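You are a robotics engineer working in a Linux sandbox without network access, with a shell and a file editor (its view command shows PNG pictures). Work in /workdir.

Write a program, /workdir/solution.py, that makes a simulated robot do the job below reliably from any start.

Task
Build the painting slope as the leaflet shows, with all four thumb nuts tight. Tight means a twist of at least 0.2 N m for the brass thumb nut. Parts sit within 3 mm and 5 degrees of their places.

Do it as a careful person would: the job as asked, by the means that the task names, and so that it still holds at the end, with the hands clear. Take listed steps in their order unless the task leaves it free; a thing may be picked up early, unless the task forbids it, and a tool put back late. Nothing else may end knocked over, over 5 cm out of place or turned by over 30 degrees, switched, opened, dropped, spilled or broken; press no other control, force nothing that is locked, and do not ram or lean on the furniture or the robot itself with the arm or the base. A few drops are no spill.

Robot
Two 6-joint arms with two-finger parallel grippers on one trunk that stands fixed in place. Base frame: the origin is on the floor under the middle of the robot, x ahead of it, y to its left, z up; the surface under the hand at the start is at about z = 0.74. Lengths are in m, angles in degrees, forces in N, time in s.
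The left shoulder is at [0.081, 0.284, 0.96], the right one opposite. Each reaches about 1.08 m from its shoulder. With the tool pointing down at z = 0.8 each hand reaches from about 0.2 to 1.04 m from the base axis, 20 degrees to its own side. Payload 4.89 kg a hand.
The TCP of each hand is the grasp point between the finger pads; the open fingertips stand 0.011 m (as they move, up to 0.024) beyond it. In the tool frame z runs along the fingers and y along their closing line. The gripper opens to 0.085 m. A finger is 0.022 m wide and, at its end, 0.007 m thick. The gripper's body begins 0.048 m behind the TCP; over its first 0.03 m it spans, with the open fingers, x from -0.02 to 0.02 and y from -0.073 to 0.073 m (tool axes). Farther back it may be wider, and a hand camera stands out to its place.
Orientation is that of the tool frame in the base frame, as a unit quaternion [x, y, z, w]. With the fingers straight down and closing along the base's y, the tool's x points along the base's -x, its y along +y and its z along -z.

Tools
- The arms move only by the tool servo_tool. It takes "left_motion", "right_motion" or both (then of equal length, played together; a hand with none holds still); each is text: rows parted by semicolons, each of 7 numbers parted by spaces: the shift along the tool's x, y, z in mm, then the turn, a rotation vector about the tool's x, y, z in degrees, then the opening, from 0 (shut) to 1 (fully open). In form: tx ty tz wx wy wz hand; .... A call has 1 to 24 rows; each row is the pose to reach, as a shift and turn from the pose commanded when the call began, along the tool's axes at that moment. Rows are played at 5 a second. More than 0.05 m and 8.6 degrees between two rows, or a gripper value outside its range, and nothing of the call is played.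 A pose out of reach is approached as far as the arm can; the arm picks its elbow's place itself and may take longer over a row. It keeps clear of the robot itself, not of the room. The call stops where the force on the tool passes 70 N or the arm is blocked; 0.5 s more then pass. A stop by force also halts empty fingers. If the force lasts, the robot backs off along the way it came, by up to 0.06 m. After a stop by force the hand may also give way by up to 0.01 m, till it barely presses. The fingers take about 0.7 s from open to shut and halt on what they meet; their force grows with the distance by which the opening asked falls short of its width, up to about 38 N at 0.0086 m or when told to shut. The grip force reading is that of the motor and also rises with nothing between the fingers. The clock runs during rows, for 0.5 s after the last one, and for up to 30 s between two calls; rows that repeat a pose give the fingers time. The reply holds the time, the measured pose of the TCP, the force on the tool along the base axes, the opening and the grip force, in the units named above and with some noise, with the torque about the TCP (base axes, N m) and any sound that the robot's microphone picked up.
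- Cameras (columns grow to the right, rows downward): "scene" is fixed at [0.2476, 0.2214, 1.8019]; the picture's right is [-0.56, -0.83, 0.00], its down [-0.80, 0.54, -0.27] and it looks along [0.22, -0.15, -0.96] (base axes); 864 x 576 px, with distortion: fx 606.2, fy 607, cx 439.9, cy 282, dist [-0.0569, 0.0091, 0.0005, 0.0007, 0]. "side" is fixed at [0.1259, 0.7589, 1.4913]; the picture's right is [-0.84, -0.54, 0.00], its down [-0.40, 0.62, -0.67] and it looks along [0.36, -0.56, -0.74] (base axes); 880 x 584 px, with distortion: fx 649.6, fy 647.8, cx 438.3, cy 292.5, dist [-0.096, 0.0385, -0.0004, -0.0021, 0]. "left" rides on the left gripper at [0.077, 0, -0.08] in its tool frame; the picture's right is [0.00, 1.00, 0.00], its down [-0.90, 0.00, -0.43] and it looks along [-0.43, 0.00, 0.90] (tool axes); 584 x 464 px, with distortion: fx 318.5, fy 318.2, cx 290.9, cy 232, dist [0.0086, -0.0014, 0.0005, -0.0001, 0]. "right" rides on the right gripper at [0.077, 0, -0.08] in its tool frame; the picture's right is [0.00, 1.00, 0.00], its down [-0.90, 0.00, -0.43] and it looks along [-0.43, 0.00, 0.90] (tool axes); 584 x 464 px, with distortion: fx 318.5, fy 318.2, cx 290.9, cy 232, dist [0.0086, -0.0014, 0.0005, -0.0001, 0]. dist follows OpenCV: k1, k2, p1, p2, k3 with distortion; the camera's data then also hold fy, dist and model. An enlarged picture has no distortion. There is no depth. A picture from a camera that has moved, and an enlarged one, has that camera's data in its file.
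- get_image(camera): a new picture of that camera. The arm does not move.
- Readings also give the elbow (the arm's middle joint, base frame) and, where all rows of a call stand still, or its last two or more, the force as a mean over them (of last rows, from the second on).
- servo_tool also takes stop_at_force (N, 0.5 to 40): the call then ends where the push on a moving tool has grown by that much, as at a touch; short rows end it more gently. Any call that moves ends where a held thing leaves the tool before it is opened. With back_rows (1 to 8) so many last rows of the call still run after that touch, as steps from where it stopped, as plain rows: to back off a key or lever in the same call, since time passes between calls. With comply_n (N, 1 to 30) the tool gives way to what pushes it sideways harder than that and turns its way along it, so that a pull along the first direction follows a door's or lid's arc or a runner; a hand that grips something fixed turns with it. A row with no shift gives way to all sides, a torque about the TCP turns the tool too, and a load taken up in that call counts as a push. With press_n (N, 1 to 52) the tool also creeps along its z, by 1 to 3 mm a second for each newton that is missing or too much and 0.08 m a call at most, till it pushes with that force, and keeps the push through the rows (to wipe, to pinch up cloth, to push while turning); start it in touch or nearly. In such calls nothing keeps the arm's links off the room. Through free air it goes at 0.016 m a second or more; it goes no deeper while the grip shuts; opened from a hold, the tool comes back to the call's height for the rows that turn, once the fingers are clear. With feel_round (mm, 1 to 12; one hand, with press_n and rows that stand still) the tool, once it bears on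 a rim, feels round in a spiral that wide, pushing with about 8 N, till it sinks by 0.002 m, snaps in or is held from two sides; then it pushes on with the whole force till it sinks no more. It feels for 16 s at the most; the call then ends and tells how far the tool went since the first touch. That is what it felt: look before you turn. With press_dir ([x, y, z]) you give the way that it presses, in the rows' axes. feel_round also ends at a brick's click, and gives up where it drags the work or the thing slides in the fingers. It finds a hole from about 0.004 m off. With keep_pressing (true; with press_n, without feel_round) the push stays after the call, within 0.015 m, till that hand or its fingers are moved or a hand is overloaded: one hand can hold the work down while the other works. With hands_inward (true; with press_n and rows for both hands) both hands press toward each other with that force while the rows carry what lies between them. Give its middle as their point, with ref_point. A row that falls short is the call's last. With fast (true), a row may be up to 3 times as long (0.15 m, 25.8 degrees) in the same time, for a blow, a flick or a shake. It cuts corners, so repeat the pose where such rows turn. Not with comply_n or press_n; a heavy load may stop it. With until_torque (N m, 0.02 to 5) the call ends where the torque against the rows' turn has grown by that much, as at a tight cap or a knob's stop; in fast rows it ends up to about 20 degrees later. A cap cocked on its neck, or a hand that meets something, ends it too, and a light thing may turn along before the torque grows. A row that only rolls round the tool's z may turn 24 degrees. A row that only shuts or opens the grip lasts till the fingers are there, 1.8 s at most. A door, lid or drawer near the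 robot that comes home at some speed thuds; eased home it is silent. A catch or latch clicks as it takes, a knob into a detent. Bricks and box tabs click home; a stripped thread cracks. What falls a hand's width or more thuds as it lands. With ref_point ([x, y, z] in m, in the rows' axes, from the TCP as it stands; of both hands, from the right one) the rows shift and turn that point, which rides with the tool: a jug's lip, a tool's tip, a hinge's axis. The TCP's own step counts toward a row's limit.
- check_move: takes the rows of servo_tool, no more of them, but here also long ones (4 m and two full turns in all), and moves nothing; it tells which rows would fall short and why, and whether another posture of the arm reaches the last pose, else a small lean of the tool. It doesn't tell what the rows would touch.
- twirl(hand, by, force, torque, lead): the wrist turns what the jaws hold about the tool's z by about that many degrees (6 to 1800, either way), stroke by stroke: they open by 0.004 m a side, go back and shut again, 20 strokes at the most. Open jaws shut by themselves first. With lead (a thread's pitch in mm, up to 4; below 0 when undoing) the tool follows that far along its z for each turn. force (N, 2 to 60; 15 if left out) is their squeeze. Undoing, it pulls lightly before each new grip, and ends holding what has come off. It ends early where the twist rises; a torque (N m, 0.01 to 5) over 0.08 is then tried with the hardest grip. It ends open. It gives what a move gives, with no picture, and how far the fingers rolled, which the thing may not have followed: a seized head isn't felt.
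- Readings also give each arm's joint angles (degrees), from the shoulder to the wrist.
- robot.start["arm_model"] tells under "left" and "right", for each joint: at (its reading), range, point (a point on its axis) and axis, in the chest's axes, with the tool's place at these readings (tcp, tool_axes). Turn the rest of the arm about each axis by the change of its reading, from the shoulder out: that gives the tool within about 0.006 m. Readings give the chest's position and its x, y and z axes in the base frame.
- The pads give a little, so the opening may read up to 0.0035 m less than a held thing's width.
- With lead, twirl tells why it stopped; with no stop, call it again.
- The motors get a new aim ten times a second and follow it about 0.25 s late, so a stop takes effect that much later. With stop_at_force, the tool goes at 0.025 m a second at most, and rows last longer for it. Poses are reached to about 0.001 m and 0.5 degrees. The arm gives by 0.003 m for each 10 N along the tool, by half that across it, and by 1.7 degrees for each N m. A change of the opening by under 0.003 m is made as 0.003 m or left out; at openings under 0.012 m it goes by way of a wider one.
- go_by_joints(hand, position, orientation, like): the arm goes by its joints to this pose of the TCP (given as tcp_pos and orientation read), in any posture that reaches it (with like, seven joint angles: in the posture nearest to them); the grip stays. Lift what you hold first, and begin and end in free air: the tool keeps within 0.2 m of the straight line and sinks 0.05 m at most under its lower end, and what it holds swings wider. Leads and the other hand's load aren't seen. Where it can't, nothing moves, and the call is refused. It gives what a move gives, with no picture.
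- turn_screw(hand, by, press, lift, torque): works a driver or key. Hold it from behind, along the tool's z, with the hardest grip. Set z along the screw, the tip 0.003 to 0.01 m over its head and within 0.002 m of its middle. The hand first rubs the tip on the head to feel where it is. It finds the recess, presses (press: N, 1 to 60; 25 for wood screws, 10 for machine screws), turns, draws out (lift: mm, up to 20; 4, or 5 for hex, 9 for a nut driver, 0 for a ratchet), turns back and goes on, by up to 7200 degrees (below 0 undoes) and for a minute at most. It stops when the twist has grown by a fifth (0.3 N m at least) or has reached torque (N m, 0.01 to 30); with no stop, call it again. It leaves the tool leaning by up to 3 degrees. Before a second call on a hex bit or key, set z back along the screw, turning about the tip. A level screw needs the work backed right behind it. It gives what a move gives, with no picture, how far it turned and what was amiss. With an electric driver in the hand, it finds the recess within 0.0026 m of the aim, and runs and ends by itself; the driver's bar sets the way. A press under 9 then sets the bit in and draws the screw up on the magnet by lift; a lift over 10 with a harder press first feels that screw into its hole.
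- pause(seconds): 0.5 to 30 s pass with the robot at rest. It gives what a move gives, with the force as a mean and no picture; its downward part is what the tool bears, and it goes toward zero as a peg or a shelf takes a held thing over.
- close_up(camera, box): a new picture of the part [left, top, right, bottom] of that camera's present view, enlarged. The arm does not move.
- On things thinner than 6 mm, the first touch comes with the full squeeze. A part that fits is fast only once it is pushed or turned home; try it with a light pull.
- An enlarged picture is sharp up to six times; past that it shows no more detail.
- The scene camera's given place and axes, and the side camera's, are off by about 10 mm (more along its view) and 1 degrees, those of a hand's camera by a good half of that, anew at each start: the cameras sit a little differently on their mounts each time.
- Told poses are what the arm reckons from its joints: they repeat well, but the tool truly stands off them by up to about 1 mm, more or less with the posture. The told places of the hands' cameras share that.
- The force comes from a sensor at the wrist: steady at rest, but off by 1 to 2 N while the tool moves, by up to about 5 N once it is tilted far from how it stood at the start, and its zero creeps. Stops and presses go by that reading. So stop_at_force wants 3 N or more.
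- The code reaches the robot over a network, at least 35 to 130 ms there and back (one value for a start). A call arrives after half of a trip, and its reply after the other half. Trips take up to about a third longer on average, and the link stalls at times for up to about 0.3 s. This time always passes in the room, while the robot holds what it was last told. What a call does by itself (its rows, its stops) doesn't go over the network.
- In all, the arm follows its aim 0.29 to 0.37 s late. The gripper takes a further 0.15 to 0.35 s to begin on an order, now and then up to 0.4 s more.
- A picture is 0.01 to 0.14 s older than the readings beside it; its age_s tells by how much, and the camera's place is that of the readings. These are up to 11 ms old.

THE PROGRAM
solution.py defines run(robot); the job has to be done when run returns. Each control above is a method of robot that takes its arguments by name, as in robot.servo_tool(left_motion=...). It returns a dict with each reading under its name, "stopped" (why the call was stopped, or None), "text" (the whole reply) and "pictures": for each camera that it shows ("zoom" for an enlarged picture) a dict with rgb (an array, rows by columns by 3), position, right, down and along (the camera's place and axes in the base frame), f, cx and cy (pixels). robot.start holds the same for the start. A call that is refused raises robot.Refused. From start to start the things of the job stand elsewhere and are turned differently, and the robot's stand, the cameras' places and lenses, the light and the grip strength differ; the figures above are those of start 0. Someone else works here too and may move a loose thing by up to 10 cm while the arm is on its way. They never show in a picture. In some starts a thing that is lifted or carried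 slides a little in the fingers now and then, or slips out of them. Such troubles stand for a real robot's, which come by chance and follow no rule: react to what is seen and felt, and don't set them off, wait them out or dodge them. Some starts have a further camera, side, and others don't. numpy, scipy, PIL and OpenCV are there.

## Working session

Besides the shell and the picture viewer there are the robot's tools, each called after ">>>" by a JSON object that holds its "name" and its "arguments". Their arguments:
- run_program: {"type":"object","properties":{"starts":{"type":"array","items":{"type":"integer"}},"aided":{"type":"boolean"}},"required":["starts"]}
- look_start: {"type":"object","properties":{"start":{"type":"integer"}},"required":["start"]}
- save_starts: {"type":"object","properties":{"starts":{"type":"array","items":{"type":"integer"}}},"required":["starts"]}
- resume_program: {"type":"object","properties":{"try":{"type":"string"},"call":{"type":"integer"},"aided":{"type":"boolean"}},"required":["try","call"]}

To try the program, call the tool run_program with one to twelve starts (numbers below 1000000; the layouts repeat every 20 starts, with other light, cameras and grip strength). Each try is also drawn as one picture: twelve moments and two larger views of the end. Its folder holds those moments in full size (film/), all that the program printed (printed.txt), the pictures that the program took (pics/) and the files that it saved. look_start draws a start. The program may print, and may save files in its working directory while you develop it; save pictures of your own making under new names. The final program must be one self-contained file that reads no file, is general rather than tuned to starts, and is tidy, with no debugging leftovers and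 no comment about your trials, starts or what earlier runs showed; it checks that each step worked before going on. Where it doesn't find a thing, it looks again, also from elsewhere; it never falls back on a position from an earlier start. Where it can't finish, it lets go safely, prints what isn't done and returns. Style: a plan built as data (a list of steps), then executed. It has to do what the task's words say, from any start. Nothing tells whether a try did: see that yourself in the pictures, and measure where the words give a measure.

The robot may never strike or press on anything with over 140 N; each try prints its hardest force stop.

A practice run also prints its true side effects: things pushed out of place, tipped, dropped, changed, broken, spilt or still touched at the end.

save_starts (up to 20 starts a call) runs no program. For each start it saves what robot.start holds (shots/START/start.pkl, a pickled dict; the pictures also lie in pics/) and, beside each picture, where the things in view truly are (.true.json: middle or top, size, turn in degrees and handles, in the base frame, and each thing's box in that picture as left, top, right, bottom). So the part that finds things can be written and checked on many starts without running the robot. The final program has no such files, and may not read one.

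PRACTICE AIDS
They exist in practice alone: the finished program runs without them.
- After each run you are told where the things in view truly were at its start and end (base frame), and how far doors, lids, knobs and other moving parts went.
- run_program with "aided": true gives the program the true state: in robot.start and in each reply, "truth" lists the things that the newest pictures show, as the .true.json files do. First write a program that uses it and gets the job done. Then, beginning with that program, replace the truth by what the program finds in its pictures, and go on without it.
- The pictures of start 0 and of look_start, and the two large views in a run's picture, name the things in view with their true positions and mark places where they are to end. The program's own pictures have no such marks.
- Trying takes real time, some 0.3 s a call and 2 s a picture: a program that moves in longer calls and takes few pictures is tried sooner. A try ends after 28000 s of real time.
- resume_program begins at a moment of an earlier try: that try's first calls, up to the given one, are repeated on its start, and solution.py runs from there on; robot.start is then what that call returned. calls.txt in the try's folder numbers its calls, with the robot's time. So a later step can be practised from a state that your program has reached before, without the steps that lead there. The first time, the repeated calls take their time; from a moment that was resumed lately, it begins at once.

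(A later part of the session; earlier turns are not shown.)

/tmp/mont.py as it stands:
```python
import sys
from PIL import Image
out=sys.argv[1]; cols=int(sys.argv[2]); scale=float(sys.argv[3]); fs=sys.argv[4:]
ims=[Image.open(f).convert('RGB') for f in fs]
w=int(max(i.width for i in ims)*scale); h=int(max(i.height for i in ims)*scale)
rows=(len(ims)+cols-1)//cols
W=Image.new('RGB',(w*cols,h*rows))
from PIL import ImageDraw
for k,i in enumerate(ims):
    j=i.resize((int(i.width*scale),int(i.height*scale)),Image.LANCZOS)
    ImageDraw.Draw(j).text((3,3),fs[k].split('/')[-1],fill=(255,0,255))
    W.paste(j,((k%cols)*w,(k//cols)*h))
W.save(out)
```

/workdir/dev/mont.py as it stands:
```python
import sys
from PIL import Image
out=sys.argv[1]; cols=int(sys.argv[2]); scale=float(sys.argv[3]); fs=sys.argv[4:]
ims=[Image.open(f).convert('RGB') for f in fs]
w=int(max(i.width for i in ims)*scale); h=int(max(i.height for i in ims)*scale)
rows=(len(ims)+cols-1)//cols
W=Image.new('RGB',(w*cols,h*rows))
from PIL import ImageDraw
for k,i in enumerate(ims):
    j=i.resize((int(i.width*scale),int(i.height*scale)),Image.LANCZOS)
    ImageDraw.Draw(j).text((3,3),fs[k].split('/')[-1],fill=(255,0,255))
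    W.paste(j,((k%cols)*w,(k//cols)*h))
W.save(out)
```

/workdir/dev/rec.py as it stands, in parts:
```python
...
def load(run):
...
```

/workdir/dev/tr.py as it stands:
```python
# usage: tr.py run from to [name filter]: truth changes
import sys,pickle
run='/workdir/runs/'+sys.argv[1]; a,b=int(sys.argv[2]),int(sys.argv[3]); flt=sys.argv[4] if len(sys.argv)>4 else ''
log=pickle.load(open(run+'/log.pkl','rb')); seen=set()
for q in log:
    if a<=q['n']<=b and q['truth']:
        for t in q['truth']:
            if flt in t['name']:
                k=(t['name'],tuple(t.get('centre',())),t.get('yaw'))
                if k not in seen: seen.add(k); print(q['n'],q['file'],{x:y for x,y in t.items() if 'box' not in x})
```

```bash
cd /workdir; cat > dev/show.py <<'EOF'
# show.py run scale cols n1 n2 ... : pictures by call number
import sys,subprocess; sys.path[:0]=['/workdir/dev']
from rec import load
run='/workdir/runs/'+sys.argv[1]; L=load(run)
fs=[run+'/'+min(L,key=lambda q:abs(q['n']-int(n)))['file'] for n in sys.argv[4:]]
subprocess.run(['python','/workdir/dev/mont.py','/workdir/pics/o.png',sys.argv[3],sys.argv[2],*fs])
EOF
python dev/show.py 013_start15 1 2 90 95; python dev/tr.py 013_start15 88 120 cheek | cut -c1-200;  grep -v "loose\|stays\|^held\|^work" runs/013_start0/out.txt | sed -n '30,70p' | cut -c1-150; python dev/tr.py 013_start0 60 200 cheek | cut -c1-170
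```

```text
90 pics/090_right.png {'name': 'sloping cheek', 'centre': [0.62, 0.147, 0.8], 'size': [0.014, 0.192, 0.088], 'yaw': -90.0, 'tilt': 0, 'foot_top_z': [0.756, 0.844]}
90 pics/090_right.png {'name': 'sloping cheek', 'centre': [0.607, -0.173, 0.793], 'size': [0.014, 0.192, 0.088], 'yaw': -90.0, 'tilt': 0, 'foot_top_z': [0.749, 0.837]}
95 pics/095_right.png {'name': 'sloping cheek', 'centre': [0.607, -0.174, 0.793], 'size': [0.014, 0.192, 0.088], 'yaw': -90.0, 'tilt': 0, 'foot_top_z': [0.749, 0.837]}
off [ 0.28 -0.51  0.37 -0.15  0.08 -0.29]
off [-0.26  0.37 -0.05  0.05 -0.11 -0.21]
down True [ 0.18 -0.07 11.04  0.09  0.15 -0.32] [0.  0.2 1.4]
off [-0.62  0.52 -0.18 -0.17  0.56  0.29]
off [-0.22  0.01  0.91 -0.07  0.19  0.1 ]
down True [-0.18 -0.18 11.2  -0.11  0.45  0.02] [-0.3  0.2  2. ]
cheek 1: the cheek does not go in
== 0 cheek 1 call 158 lost real 323 cpu 56
laid [496.65 -98.81 792.97] 0.2 2.7
== 0 cheek 1 call 200  real 409 cpu 75
inspected left cheek 0.78 [496.36 -98.76 793.19] [-0.01 -0.66 -0.59] 0.08
grasp left 379.11 True 26 [20.    0.   33.49  0.    0.    0.  ] 0.1 0.08
again 0.84 0.85 [-0.02  0.02 -0.03 -0.04  0.04 -0.01]
gap 14.1 14 [ 0.25 -0.2   0.51]
off [-0.56 -0.45 -0.4  -0.25  0.45  0.16]
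off [-0.8  -0.08  0.01  0.17  0.21  0.15]
off [-0.5  -0.14 -0.44  0.02  0.46  0.07]
down False [-0.61 -0.16  0.21 -0.22  0.33  0.05] [ 0.89 -0.29  2.25]
seated 0.79 0.7 [-0.27  0.07  0.3   0.19 -0.27  0.11]
cheek 1: in place
== 1 cheek 2 call 225  real 459 cpu 78
inspected left cheek 0.78 [360.46   5.24 792.5 ] [-0.53 -0.2  -0.79] 0.2
grasp left 438.43 True 26 [20.    0.   33.49  0.    0.    0.  ] 89.94 0.2
again 0.78 0.89 [ 0.12 -0.    0.1   0.25 -0.03  0.04]
gap 14.1 14 [-0.13  0.32  0.92]
off [-0.43 -0.03 -0.28  0.07  0.81 -0.05]
off [-0.57  0.63 -0.12  0.21  0.16 -0.01]
off [ 0.12 -0.22  0.21 -0.06 -0.02 -0.05]
down False [-0.53 -0.06  0.01 -0.1   0.28 -0.01] [-0.16  0.14  1.21]
seated 0.81 0.71 [-0.03  0.08  0.34  0.28  0.   -0.15]
cheek 2: in place
== 2 tie bar call 250  real 504 cpu 81
inspected right tie bar 0.88 [ 550.42 -174.41  760.2 ] [-0.26  0.06  0.62] 0.34
grasp right 463.3 True 22 [-28.    0.   20.5   0.    0.    0. ] 0.04 0.34
again 0.87 0.91 [-0.05 -0.07  0.1   0.18 -0.13 -0.02]
gap 10.1 10 [-0.53  0.24 -0.65]
DROP tie bar 48/58 [558.92  18.28 844.95] call 265
tie bar: dropped
== 2 tie bar call 268 lost real 539 cpu 83
== 2 tie bar call 306  real 617 cpu 110
inspected left tie bar 0.8 [498.51  20.9  794.11] [-0.65 -0.66  2.83] 56.69
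62 pics/062_left.png {'name': 'sloping cheek', 'centre': [0.55, -0.07, 0.793], 'size': [0.014, 0.192, 0.088], 'yaw': -90.0, 'tilt': 0, 'foot_top_z': [0.749, 0.837]}
62 pics/062_left.png {'name': 'sloping cheek', 'centre': [0.55, -0.125, 0.793], 'size': [0.014, 0.192, 0.088], 'yaw': -90.0, 'tilt': 0, 'foot_top_z': [0.749, 0.837]}
67 pics/067_left.png {'name': 'sloping cheek', 'centre': [0.55, -0.07, 0.818], 'size': [0.014, 0.192, 0.088], 'yaw': -90.0, 'tilt': 0, 'foot_top_z': [0.774, 0.862]}
69 pics/069_left.png {'name': 'sloping cheek', 'centre': [0.565, 0.196, 0.834], 'size': [0.014, 0.192, 0.088], 'yaw': -90.0, 'tilt': 0, 'foot_top_z': [0.79, 0.879]}
71 pics/071_left.png {'name': 'sloping cheek', 'centre': [0.566, 0.196, 0.815], 'size': [0.014, 0.192, 0.088], 'yaw': -90.0, 'tilt': 0, 'foot_top_z': [0.77, 0.859]}
73 pics/073_left.png {'name': 'sloping cheek', 'centre': [0.566, 0.195, 0.814], 'size': [0.014, 0.192, 0.088], 'yaw': -90.0, 'tilt': 1, 'foot_top_z': [0.769, 0.86]}
77 pics/077_left.png {'name': 'sloping cheek', 'centre': [0.566, 0.195, 0.815], 'size': [0.014, 0.192, 0.088], 'yaw': -90.0, 'tilt': 0, 'foot_top_z': [0.771, 0.859]}
81 pics/081_left.png {'name': 'sloping cheek', 'centre': [0.567, 0.195, 0.815], 'size': [0.014, 0.192, 0.088], 'yaw': -90.0, 'tilt': 1, 'foot_top_z': [0.77, 0.86]}
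83 pics/083_left.png {'name': 'sloping cheek', 'centre': [0.566, 0.196, 0.814], 'size': [0.014, 0.192, 0.088], 'yaw': -90.0, 'tilt': 1, 'foot_top_z': [0.769, 0.859]}
94 pics/094_left.png {'name': 'sloping cheek', 'centre': [0.361, 0.005, 0.793], 'size': [0.014, 0.192, 0.088], 'yaw': 0.0, 'tilt': 0, 'foot_top_z': [0.749, 0.837]}
138 pics/138_left.png {'name': 'sloping cheek', 'centre': [0.551, -0.126, 0.818], 'size': [0.014, 0.192, 0.088], 'yaw': -90.0, 'tilt': 0, 'foot_top_z': [0.774, 0.862]}
140 pics/140_left.png {'name': 'sloping cheek', 'centre': [0.566, 0.196, 0.833], 'size': [0.014, 0.192, 0.088], 'yaw': -90.0, 'tilt': 0, 'foot_top_z': [0.789, 0.878]}
156 pics/156_left.png {'name': 'sloping cheek', 'centre': [0.566, 0.195, 0.816], 'size': [0.014, 0.192, 0.088], 'yaw': -90.0, 'tilt': 1, 'foot_top_z': [0.77, 0.861]}
169 pics/169_right.png {'name': 'sloping cheek', 'centre': [0.497, -0.099, 0.793], 'size': [0.014, 0.192, 0.088], 'yaw': -90.0, 'tilt': 0, 'foot_top_z': [0.749, 0.837]}
```

View /workdir/pics/o.png

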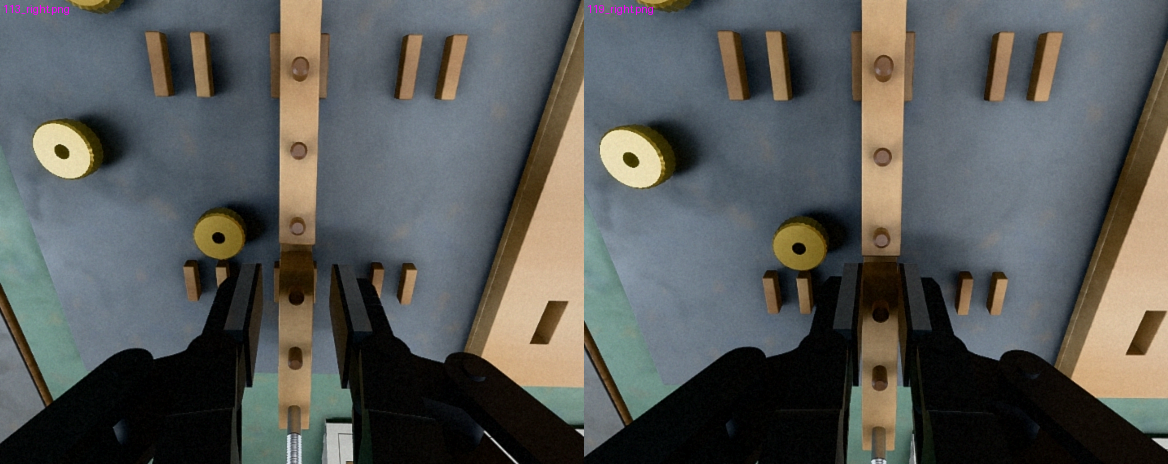

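```bash
cd /workdir; ls; wc -l src/*.py dev/*.py; cat solution.py; cat src/a_geometry.py src/b_vision.py
```

```text
dev
pics
runs
shots
solution.py
src
start0
   334 src/a_geometry.py
   220 src/b_vision.py
   137 src/c_hand.py
   308 src/d_find.py
   249 src/e_plan.py
   570 src/f_build.py
    24 dev/col.py
    18 dev/data.py
    50 dev/draw.py
     9 dev/dump.py
    42 dev/fit0.py
    29 dev/m1.py
    24 dev/m2.py
    42 dev/m3.py
    13 dev/m4.py
    20 dev/m5.py
    21 dev/m6.py
    54 dev/main.py
    15 dev/mat.py
    13 dev/mont.py
    37 dev/rec.py
     6 dev/show.py
    15 dev/sumr.py
    10 dev/t2.py
    30 dev/t3.py
    12 dev/t4.py
    14 dev/t5.py
    24 dev/t_find.py
    21 dev/t_insp.py
    25 dev/t_nut.py
    10 dev/tr.py
    50 dev/x0.py
  2446 total
import sys
sys.path[:0]=['/workdir/dev','/workdir/src']
from main import main
def run(robot): main(robot,last=9,drops=lambda k:0.35,seed=1,setbacks=4)
"""Builds the painting slope: cheeks, tie bar, slats, rails and thumb nuts, in the leaflet's order.

Lengths are in mm and angles in degrees; a pose is a 4 x 4 matrix in the robot's base frame.
Parts are found in overview pictures, measured by fitting their edges in hand camera pictures,
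set in under force stops, and checked in their places before the next step begins.
"""
import functools
import itertools
import re
from dataclasses import dataclass, field

import cv2
import numpy as np
from scipy.spatial import ConvexHull, cKDTree
from scipy.spatial.transform import Rotation

inv, norm = np.linalg.inv, np.linalg.norm
X, Y, Z = np.eye(3)


# ---------------------------------------------------------------- poses

def pose(rotation=None, position=(0, 0, 0)):
    matrix = np.eye(4)
    matrix[:3, 3] = position
    if rotation is not None:
        matrix[:3, :3] = rotation
    return matrix


def shift(x=0.0, y=0.0, z=0.0):
    return pose(None, (x, y, z))


def spin(axis, degrees):
    return pose(Rotation.from_rotvec(np.asarray(axis) * degrees, degrees=True).as_matrix())


def from_twist(twist):
    """The pose that is a shift (three numbers) and a rotation vector (three more) away."""
    return pose(Rotation.from_rotvec(twist[3:], degrees=True).as_matrix(), twist[:3])


def to_twist(matrix):
    return np.r_[matrix[:3, 3], Rotation.from_matrix(matrix[:3, :3]).as_rotvec(degrees=True)]


def apart(a, b):
    """Distance and angle between two poses."""
    twist = to_twist(inv(a) @ b)
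    return norm(twist[:3]), norm(twist[3:])


def apply(matrix, points):
    return np.asarray(points, float) @ matrix[:3, :3].T + matrix[:3, 3]


def unit(vectors):
    return vectors / np.maximum(norm(vectors, axis=-1, keepdims=True), 1e-9)


def heading(vector):
    return np.degrees(np.arctan2(vector[1], vector[0]))


def angle(a, b):
    return np.degrees(np.arccos(np.clip(unit(a) @ unit(b), -1, 1)))


def frame(x_axis, z_axis, position=(0, 0, 0)):
    """The pose with this z axis and its x axis as near to x_axis as that allows."""
    z_axis = unit(np.asarray(z_axis, float))
    y_axis = unit(np.cross(z_axis, x_axis))
    return pose(np.c_[np.cross(y_axis, z_axis), y_axis, z_axis], position)


def circle(centre, axis, radius, count):
    across = frame(X if abs(axis[0]) < 0.9 else Y, axis)[:3, :2].T
    turns = np.linspace(0, 2 * np.pi, count, endpoint=False)
    return centre + radius * np.c_[np.cos(turns), np.sin(turns)] @ across


def corners(xs, ys, zs):
    return np.array(list(itertools.product(xs, ys, zs)), float)


# ---------------------------------------------------------------- shapes

class Shape:
    """A rigid thing: edges and round posts to look for, and the convex solids that it fills."""

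    def __init__(self, name=""):
        self.name = name
        self.points = self.tangents = self.corners = np.zeros((0, 3))
        self.marks = np.zeros(0, bool)
        self.posts, self.solids = [], []

    def trace(self, points, tangents, mark=False):
        self.points = np.r_[self.points, points]
        self.tangents = np.r_[self.tangents, np.broadcast_to(tangents, points.shape)]
        self.marks = np.r_[self.marks, np.full(len(points), mark)]

    def edge(self, a, b, mark=False):
        a, b = np.array(a, float), np.array(b, float)
        length = norm(b - a)
        if length > 4:
            places = np.linspace(1.8, length - 1.8, int(3 + length / 6))
            self.trace(a + np.outer(places, unit(b - a)), unit(b - a), mark)

    def outline(self, points, mark=False):
        for a, b in zip(points, np.roll(points, -1, axis=0)):
            self.edge(a, b, mark)

    def ring(self, centre, axis, radius, mark=False):
        points = circle(np.array(centre, float), axis, radius, int(10 + 2.5 * radius))
        self.trace(points, unit(np.cross(axis, points - centre)), mark)

    def solid(self, points):
        points = np.array(points, float)
        self.corners = np.r_[self.corners, points]
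        self.solids.append(np.unique(ConvexHull(points).equations.round(5), axis=0))

    def plate(self, profile, thickness, pieces=None):
        """A profile in x and z, drawn out along y; pieces are its convex parts."""
        faces = [[(x, side * thickness / 2, z) for x, z in profile] for side in (-1, 1)]
        for face in faces:
            self.outline(face)
        for a, b in zip(*faces):
            self.edge(a, b)
        for piece in pieces or [profile]:
            self.solid([(x, side * thickness / 2, z) for x, z in piece for side in (-1, 1)])

    def post(self, foot, axis, length, radius):
        foot = np.array(foot, float)
        self.posts.append((foot, axis, length, radius))
        self.solid(np.r_[circle(foot, axis, radius, 10),
                         circle(foot + axis * length, axis, radius, 10)])

    def add(self, other, place):
        """Takes in another shape that stands at this place."""
        turned = place[:3, :3].T
        self.points = np.r_[self.points, apply(place, other.points)]
        self.tangents = np.r_[self.tangents, other.tangents @ turned]
        self.marks = np.r_[self.marks, other.marks]
        self.corners = np.r_[self.corners, apply(place, other.corners)]
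        self.posts += [(apply(place, foot), axis @ turned, *size) for foot, axis, *size in other.posts]
        self.solids += [planes @ inv(place) for planes in other.solids]

    @property
    def surface(self):
        return np.r_[self.points, self.corners]

    @property
    def middle(self):
        return (self.corners.min(axis=0) + self.corners.max(axis=0)) / 2

    def inner(self):
        """Points at random a little under the surface."""
        points = np.random.default_rng(0).uniform(self.corners.min(axis=0), self.corners.max(axis=0), (20000, 3))
        depths = -self.clearance(points)
        return points[(depths > 1.5) & (depths < 5)][:200]

    def edges_from(self, eye):
        """Points, tangents and marks of all edges, with the posts' outlines as seen from eye."""
        points, tangents = [self.points], [self.tangents]
        for foot, axis, length, radius in self.posts:
            toward = eye - foot - axis * ((eye - foot) @ axis)
            lean = radius / max(norm(toward), radius)
            places = np.linspace(1, length - 1.5, int(3 + length / 4))
            if lean < 0.4:
                for side in (-1, 1):
                    out = lean * unit(toward) + side * np.sqrt(1 - lean ** 2) * np.cross(axis, unit(toward))
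                    points.append(foot + radius * out + np.outer(places, axis))
                    tangents.append(np.tile(axis, (len(places), 1)))
        points, tangents = np.concatenate(points), np.concatenate(tangents)
        return points, tangents, np.r_[self.marks, np.zeros(len(points) - len(self.marks), bool)]

    def hides(self, eye, points, grow=-0.15):
        """Which of the points the solids hide from eye."""
        hidden = np.zeros(len(points), bool)
        for planes in self.solids:
            outside = planes[:, :3] @ eye + planes[:, 3] - grow
            rate = (points - eye) @ planes[:, :3].T
            crossing = -outside / np.where(abs(rate) < 1e-9, 1e-9, rate)
            enters = np.where(rate < 0, crossing, 0).max(axis=1)
            leaves = np.where(rate >= 0, crossing, 1).min(axis=1)
            hidden |= enters < np.minimum(leaves, 1)
        return hidden

    def clearance(self, points):
        """How far each point is outside the solids, at least; below zero inside."""
        return np.min([(points @ planes[:, :3].T + planes[:, 3]).max(axis=1)
                       for planes in self.solids], axis=0)


def rectangle(left, right, low, high):
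    return [(left, low), (right, low), (right, high), (left, high)]


SLOPE = 15.0
SPAN = 90.0                      # from the middle of a bar to each cheek
BAR_END = 115.0
TENON_X, TENON_LENGTH = 55.0, 11.0
LOW_SEAT, SLOPE_END, CHEEK_END = 16.0, 68.0, 96.0
NOTCH_X, NOTCH_FLOOR = 13.15, 21.8
PEG_XS, PEG_LENGTH = 26.27 * np.arange(-2, 3), 7.7
STUD_X = 82.0
PEG_AXIS = spin(Y, -SLOPE)[:3, 2]


def cheek_height(x):
    return LOW_SEAT + (np.clip(x, -SLOPE_END, SLOPE_END) + SLOPE_END) * np.tan(np.radians(SLOPE))


STUD_TOPS = {-STUD_X: LOW_SEAT + 36.5, STUD_X: cheek_height(STUD_X) + 24.5}


def base_shape():
    """Origin in the middle of the top face, x up the slope."""
    shape = Shape("base")
    shape.plate(rectangle(-105, 105, -18, 0), 240)
    for x, y, z in corners((-TENON_X, TENON_X), (-SPAN, SPAN), (0,)):
        shape.outline([(x + a, y + b, z) for a, b in rectangle(-15.3, 15.3, -5.3, 5.3)], mark=True)
    return shape


def cheek_shape():
    """Origin in the middle of the underside, x toward the high end."""
    shape = Shape("cheek")
    left, right = NOTCH_X - 5.3, NOTCH_X + 5.3
    top = {x: (x, cheek_height(x)) for x in (-CHEEK_END, -SLOPE_END, left, right, SLOPE_END, CHEEK_END)}
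    shape.plate([(-CHEEK_END, 0), (CHEEK_END, 0), top[CHEEK_END], top[SLOPE_END], top[right],
                 (right, NOTCH_FLOOR), (left, NOTCH_FLOOR), top[left], top[-SLOPE_END], top[-CHEEK_END]], 14,
                [rectangle(-CHEEK_END, CHEEK_END, 0, LOW_SEAT), rectangle(left - 1, right + 1, 0, NOTCH_FLOOR),
                 [(-SLOPE_END, 0), (left, 0), top[left], top[-SLOPE_END]],
                 [(right, 0), (CHEEK_END, 0), top[CHEEK_END], top[SLOPE_END], top[right]]])
    for x in (-TENON_X, TENON_X):
        shape.plate(rectangle(x - 15, x + 15, -TENON_LENGTH, 0), 10)
    for x in PEG_XS:
        foot = np.array([x, 0, cheek_height(x)])
        shape.post(foot, PEG_AXIS, PEG_LENGTH, 2.92)
        shape.ring(foot, PEG_AXIS, 2.92)
        shape.ring(foot + PEG_AXIS * (PEG_LENGTH - 0.8), PEG_AXIS, 2.92, mark=True)
    for x, stud_top in STUD_TOPS.items():
        shape.post((x, 0, cheek_height(x)), Z, stud_top - cheek_height(x), 2.92)
        shape.ring((x, 0, stud_top - 0.8), Z, 2.92)
    return shape


def tie_shape():
    """Origin in the middle, x along it, the notches open toward -z."""
    shape = Shape("tie bar")
    inner, outer = SPAN - 7.3, SPAN + 7.3
    half = [(inner, -12), (inner, 0), (outer, 0), (outer, -12), (BAR_END, -12), (BAR_END, 12)]
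    shape.plate(half + [(-x, z) for x, z in half[::-1]], 10,
                [rectangle(-BAR_END, BAR_END, 0, 12), rectangle(-inner, inner, -12, 12),
                 rectangle(outer, BAR_END, -12, 12), rectangle(-BAR_END, -outer, -12, 12)])
    return shape


def bar_shape(name, width, thickness, hole):
    """Origin in the middle, x along it, the holes along z."""
    shape = Shape(name)
    shape.plate(rectangle(-BAR_END, BAR_END, -thickness / 2, thickness / 2), width)
    for centre in corners((-SPAN, SPAN), (0,), (-thickness / 2, thickness / 2)):
        shape.ring(centre, Z, hole / 2, mark=True)
    return shape


def nut_shape():
    """Origin in the middle of the knurled wheel, the boss toward -z."""
    shape = Shape("nut")
    shape.post((0, 0, -5), Z, 10, 12.8)
    shape.post((0, 0, -9), Z, 4, 8)
    for z, radius in ((5, 12.3), (-4.2, 12.7), (-9, 8)):
        shape.ring((0, 0, z), Z, radius)
    for z, radius in ((5, 3), (-9, 3.3)):
        shape.ring((0, 0, z), Z, radius, mark=True)
    return shape


def plate_shape(name, profile, length):
    shape = Shape(name)
    shape.plate(profile, length)
    return shape


BASE, CHEEK, TIE, NUT = base_shape(), cheek_shape(), tie_shape(), nut_shape()
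SLAT = bar_shape("slat", 20, 9, 6.8)
RAIL = bar_shape("thin rail", 24, 12, 7.0)
LEDGE = bar_shape("thick ledge", 24, 24, 7.0)
MAT = plate_shape("mat", rectangle(-175, 175, -9, 0), 760)
LEAFLET = plate_shape("leaflet", [(0, 0), (193, 0), (96.5, 265)], 420)


def symmetries(shape):
    """The turns after which a part is the same as before."""
    if shape is NUT:
        return [spin(Z, turn) for turn in range(0, 360, 15)]
    return [np.eye(4), spin(Z, 180), spin(X, 180), spin(Y, 180)][:{CHEEK: 1, TIE: 2}.get(shape, 4)]


def fingertip(gap):
    """How far the fingertips stand beyond the TCP: they swing on parallel links."""
    return np.sqrt(57.5 ** 2 - (gap / 2 - 5.7) ** 2) - 33.0


def finger_shape(gap):
    """The fingers and their links in the tool frame, when they are this far apart."""
    shape = Shape("fingers")
    face, tip = gap / 2, fingertip(gap)
    for side in (-1, 1):
        flip = np.array([1, side, 1])
        shape.solid(corners((-11, 11), (face, face + 7), (tip - 37.5, tip)) * flip)
        shape.solid(np.r_[corners((-7.5, 7.5), (face + 6, face + 13), (tip - 6,)),
                          corners((-7.5, 7.5), (face + 6, face + 16), (tip - 10, tip - 38))] * flip)
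        shape.solid(corners((-14, 14), (face + 1.5, face + 31), (tip - 57, tip - 39)) * flip)
        shape.solid(np.r_[corners((-19.5, 19.5), (face + 1.5, face + 13), (tip - 39, tip - 50)),
                          corners((-19.5, 19.5), (5, 20), (-80,))] * flip)
        shape.solid(np.r_[corners((-14, 14), (face + 20, face + 31), (tip - 46,)),
                          corners((-14, 14), (30, face + 38), (-80,))] * flip)
    return shape


@functools.cache
def hand_shape(gap):
    """The fingers with the gripper's body, its camera and the wrist."""
    shape = finger_shape(gap)
    shape.solid(np.r_[corners((-20, 20), (-45, 45), (-48,)), corners((-38, 38), (-45, 45), (-80, -150))])
    shape.solid(corners((55, 100), (-22, 22), (-72, -130)))
    shape.solid(corners((-70, -35), (-25, 25), (-80, -130)))
    shape.post((0, 0, -150), -Z, 150, 55)
    return shape
from a_geometry import *  # build: drop


# ---------------------------------------------------------------- pictures and edge fitting

@dataclass(eq=False)
class Thing:
    shape: Shape
    pose: np.ndarray
    doubted: int = 0         # how often a close look has shown it to be of no use

    @property
    def middle(self):
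        return apply(self.pose, self.shape.middle)

    @property
    def surface(self):
        return apply(self.pose, self.shape.surface)

    def clearance(self, points):
        return self.shape.clearance(apply(inv(self.pose), points))


def distance(a, b, far=40.0):
    """How near two things come to each other, up to far."""
    least = far
    surfaces = a.surface, b.surface
    for points, other, box in ((surfaces[0], b, surfaces[1]), (surfaces[1], a, surfaces[0])):
        near = points[((points > box.min(axis=0) - far) & (points < box.max(axis=0) + far)).all(axis=1)]
        if len(near):
            least = min(least, other.clearance(near).min())
    return least


class Camera:
    """A camera, with the correction from the pose that it is told to have to its true one."""

    def __init__(self, name):
        self.name, self.mount = name, np.eye(4)


class View:
    """One picture. gripper is the hand that carried the camera, if any."""

    def __init__(self, camera, picture, gripper=None):
        self.camera, self.gripper = camera, gripper
        self.rgb = picture["rgb"]
        self.smooth = cv2.GaussianBlur(self.rgb.astype(np.float32), (0, 0), 0.7)
        self.size = np.array(self.rgb.shape[1::-1])
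        self.focal = np.array([picture["f"], picture.get("fy", picture["f"])])
        self.centre = np.array([picture["cx"], picture["cy"]]) - 0.5
        self.lens = np.array(picture.get("dist", np.zeros(5)), float)
        axes = Rotation.from_matrix(np.c_[picture["right"], picture["down"], picture["along"]])
        self.told = pose(axes.as_matrix(), np.array(picture["position"]) * 1000)

    @property
    def pose(self):
        return self.told @ self.camera.mount

    def project(self, points):
        local = apply(inv(self.pose), points)
        x, y = np.clip(local[:, :2] / np.maximum(local[:, 2:], 1e-3), -1.5, 1.5).T
        k1, k2, p1, p2, k3 = self.lens
        r = x * x + y * y
        swell = 1 + r * (k1 + r * (k2 + r * k3))
        return np.c_[x * swell + 2 * p1 * x * y + p2 * (r + 2 * x * x),
                     y * swell + p1 * (r + 2 * y * y) + 2 * p2 * x * y] * self.focal + self.centre

    def inside(self, pixels, border=3):
        return ((pixels > border) & (pixels < self.size - 1 - border)).all(axis=-1)

    def colours(self, pixels):
        pixels = pixels.astype(np.float32)
        return cv2.remap(self.smooth, pixels[..., 0], pixels[..., 1], cv2.INTER_LINEAR,
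                         borderMode=cv2.BORDER_REPLICATE)

    def sees(self, points, blockers):
        """Which points are in the picture with neither the fingers nor a blocker before them."""
        seen = self.inside(self.project(points))
        eye = self.pose[:3, 3]
        hiders = [(thing, -0.15) for thing in blockers] + ([(self.gripper, 1.2)] if self.gripper else [])
        for thing, grow in hiders:
            if seen.any():
                back = inv(thing.pose)
                seen[seen] = ~thing.shape.hides(apply(back, eye), apply(back, points[seen]), grow)
        return seen


@dataclass
class Edges:
    """What pictures show across a thing's edges, one row for each point on them."""
    offsets: np.ndarray      # pixels from the expected edge to the best few edges found
    strengths: np.ndarray    # how sharp those are, 0 to 1
    slopes: np.ndarray       # pixels for each unit of twist of the thing, then of the camera's mount
    noise: np.ndarray        # pixels by which a true edge may be off
    scales: np.ndarray       # pixels for each mm
    marks: np.ndarray        # whether the point is on a hole, slot or peg
    points: np.ndarray
    index: np.ndarray


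def merged(points, tangents, pixels, along, scales):
    """Which edge points run so close beside a nearer edge that the picture shows only that one."""
    a, b = cKDTree(pixels).query_pairs(4 + 3.5 * scales.max(), output_type="ndarray").T
    step = pixels[b] - pixels[a]
    close = ((abs(step[:, 0] * along[a, 1] - step[:, 1] * along[a, 0]) < 4)
             & (abs((tangents[a] * tangents[b]).sum(axis=1)) > 0.999)
             & (norm(np.cross(points[b] - points[a], tangents[a]), axis=1) > 7))
    return np.isin(np.arange(len(points)), np.where(scales[a] < scales[b], a, b)[close])


def find_edges(thing, view, blockers, reach):
    """Searches the picture up to reach (mm) to both sides of each visible edge of the thing."""
    eye = view.pose[:3, 3]
    local, tangents, marks = thing.shape.edges_from(apply(inv(thing.pose), eye))
    points = apply(thing.pose, local)
    pixels = view.project(points)
    along = view.project(apply(thing.pose, local + 0.1 * tangents)) - pixels
    scales = view.focal[0] / norm(points - eye, axis=1)
    keep = view.sees(points, [thing, *blockers]) & (norm(along, axis=1) > 0.025 * scales)
    if not keep.any():
        return None
    along = unit(along)
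    keep[keep] = ~merged(local[keep], tangents[keep], pixels[keep], along[keep], scales[keep])
    local, points, pixels, along, scales, marks = (a[keep] for a in (local, points, pixels, along, scales, marks))
    across = np.c_[-along[:, 1], along[:, 0]]
    limits = np.clip(reach * scales, 1.5, 40)
    steps = np.arange(-np.ceil(limits.max()) - 1, np.ceil(limits.max()) + 1.1, 0.5)
    line = pixels[:, None] + across[:, None] * steps[:, None]
    sideways = (along * np.clip(0.6 * scales, 0.5, 2.5)[:, None])[:, None]
    profile = sum(view.colours(line + k * sideways) for k in (-1, -0.5, 0, 0.5, 1)) / 5
    contrast = norm(profile[:, 2:] - profile[:, :-2], axis=2) * view.inside(line[:, 1:-1], 1)
    before, middle, after = contrast[:, :-2], contrast[:, 1:-1], contrast[:, 2:]
    places = steps[2:-2] + 0.25 * (before - after) / np.minimum(before - 2 * middle + after, -1e-6)
    peaks = np.where((middle > before) & (middle >= after) & (abs(places) < limits[:, None]), middle, 0)
    best = np.argsort(-peaks, axis=1)[:, :4]
    peaks, offsets = np.take_along_axis(peaks, best, 1), np.take_along_axis(places, best, 1)
    strengths = np.clip((peaks - 2.5) / 9, 0, 1)
    gradient = np.stack([((view.project(points + 0.1 * axis) - pixels) * across).sum(axis=1) / 0.1
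                         for axis in (X, Y, Z)], axis=1)
    slopes = []
    for holder, sign in ((thing.pose, 1), (view.pose, -1)):
        pull = sign * gradient @ holder[:3, :3]
        slopes += [pull, np.radians(np.cross(apply(inv(holder), points), pull))]
    return Edges(np.where(strengths > 0, offsets, 1e3), strengths, np.hstack(slopes),
                 np.hypot(0.35, 0.12 * scales), scales, marks, local, np.flatnonzero(keep))


def gather_edges(thing, views, blockers, reach):
    found = [edges for edges in (find_edges(thing, view, blockers, reach) for view in views) if edges]
    if found:
        return Edges(*(np.concatenate(column) for column in zip(*(vars(e).values() for e in found))))


def agreement(edges, twists, blur):
    """For each twist and point: how well a found edge agrees, and how far off that edge is."""
    misses = edges.offsets - (twists @ edges.slopes.T)[..., None]
    width = np.hypot(edges.noise, blur * edges.scales)[:, None]
    fits = edges.strengths / (1 + (misses / (2 * width)) ** 2) ** 2
    best = fits.argmax(axis=-1)[..., None]
    return np.take_along_axis(fits, best, -1)[..., 0], np.take_along_axis(misses, best, -1)[..., 0]


def settle(edges, twist, so_far, spread, blurs):
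    """Robust least squares for the twist, which with so_far should stay within spread of zero."""
    for blur in blurs:
        weights, misses = agreement(edges, twist, blur)
        weights = weights / (edges.noise ** 2 + (blur * edges.scales) ** 2) / 8
        information = edges.slopes.T @ (weights[:, None] * edges.slopes) + np.diag(spread ** -2.0)
        twist = twist + np.linalg.solve(information, edges.slopes.T @ (weights * misses)
                                        - (so_far + twist) / spread ** 2)
    return twist, information


@dataclass
class Fit:
    pose: np.ndarray
    score: float = 0.0       # the share of the visible edges that the pictures show
    marks: float = 0.0       # the same for holes, slots and pegs alone; 1 if none is in view
    count: int = 0
    doubt: np.ndarray = field(default_factory=lambda: np.full(6, 99.0))


def fit(shape, guess, views, spread, blockers=(), mount_spread=None):
    """The pose near guess that fits the pictures; spread is the guess's error along its own axes.

    With mount_spread the mount of the views' camera is corrected as well.
    """
    thing, camera = Thing(shape, guess), views[0].camera
    first_mount = camera.mount
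    spread = np.r_[spread, np.full(6, 1e-6) if mount_spread is None else mount_spread].astype(float)
    reach, random = None, np.random.default_rng(0)
    for final in (False, False, False, True):
        if reach is None:
            lever = np.radians(norm(shape.corners, axis=1).max())
            reach = 2.0 * norm(np.r_[spread[:3], spread[6:9]], np.inf) + 1.5 * lever * spread[5] + 0.5
            edges = gather_edges(thing, views, blockers, reach)
            if edges is None:
                return Fit(guess)
            few = Edges(*(column[::1 + len(column) // 250] for column in vars(edges).values()))
            draws = np.r_[np.zeros((1, 12)), random.normal(size=(600, 12)) * spread]
            draws = draws[np.argsort(-agreement(few, draws, reach / 10)[0].sum(axis=1))[:8]]
            blurs = np.repeat(np.geomspace(reach / 8, 0.1, 5), 2)
            draws = np.array([settle(few, draw, np.zeros(12), spread, blurs)[0] for draw in draws])
            merit = agreement(few, draws, 0.1)[0].mean(axis=1) - 0.004 * ((draws / spread) ** 2).sum(axis=1)
            twist = draws[merit.argmax()]
        else:
            edges = gather_edges(thing, views, blockers, 1.5)
            if edges is None:
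                return Fit(guess)
            so_far = np.r_[to_twist(inv(guess) @ thing.pose), to_twist(inv(first_mount) @ camera.mount)]
            twist, information = settle(edges, np.zeros(12), so_far, spread,
                                        (0, 0, 0) if final else (0.3, 0.3, 0.15, 0.15, 0, 0))
        thing.pose = thing.pose @ from_twist(twist[:6])
        if mount_spread is not None:
            camera.mount = camera.mount @ from_twist(twist[6:])
    weights, misses = agreement(edges, twist, 0)
    shown = (weights > 0.03) / (1 + (misses / (2.2 * edges.noise)) ** 4)
    return Fit(thing.pose, shown.mean(), shown[edges.marks].mean() if edges.marks.any() else 1.0,
               len(shown), np.sqrt(np.diag(inv(information)))[:6])
```

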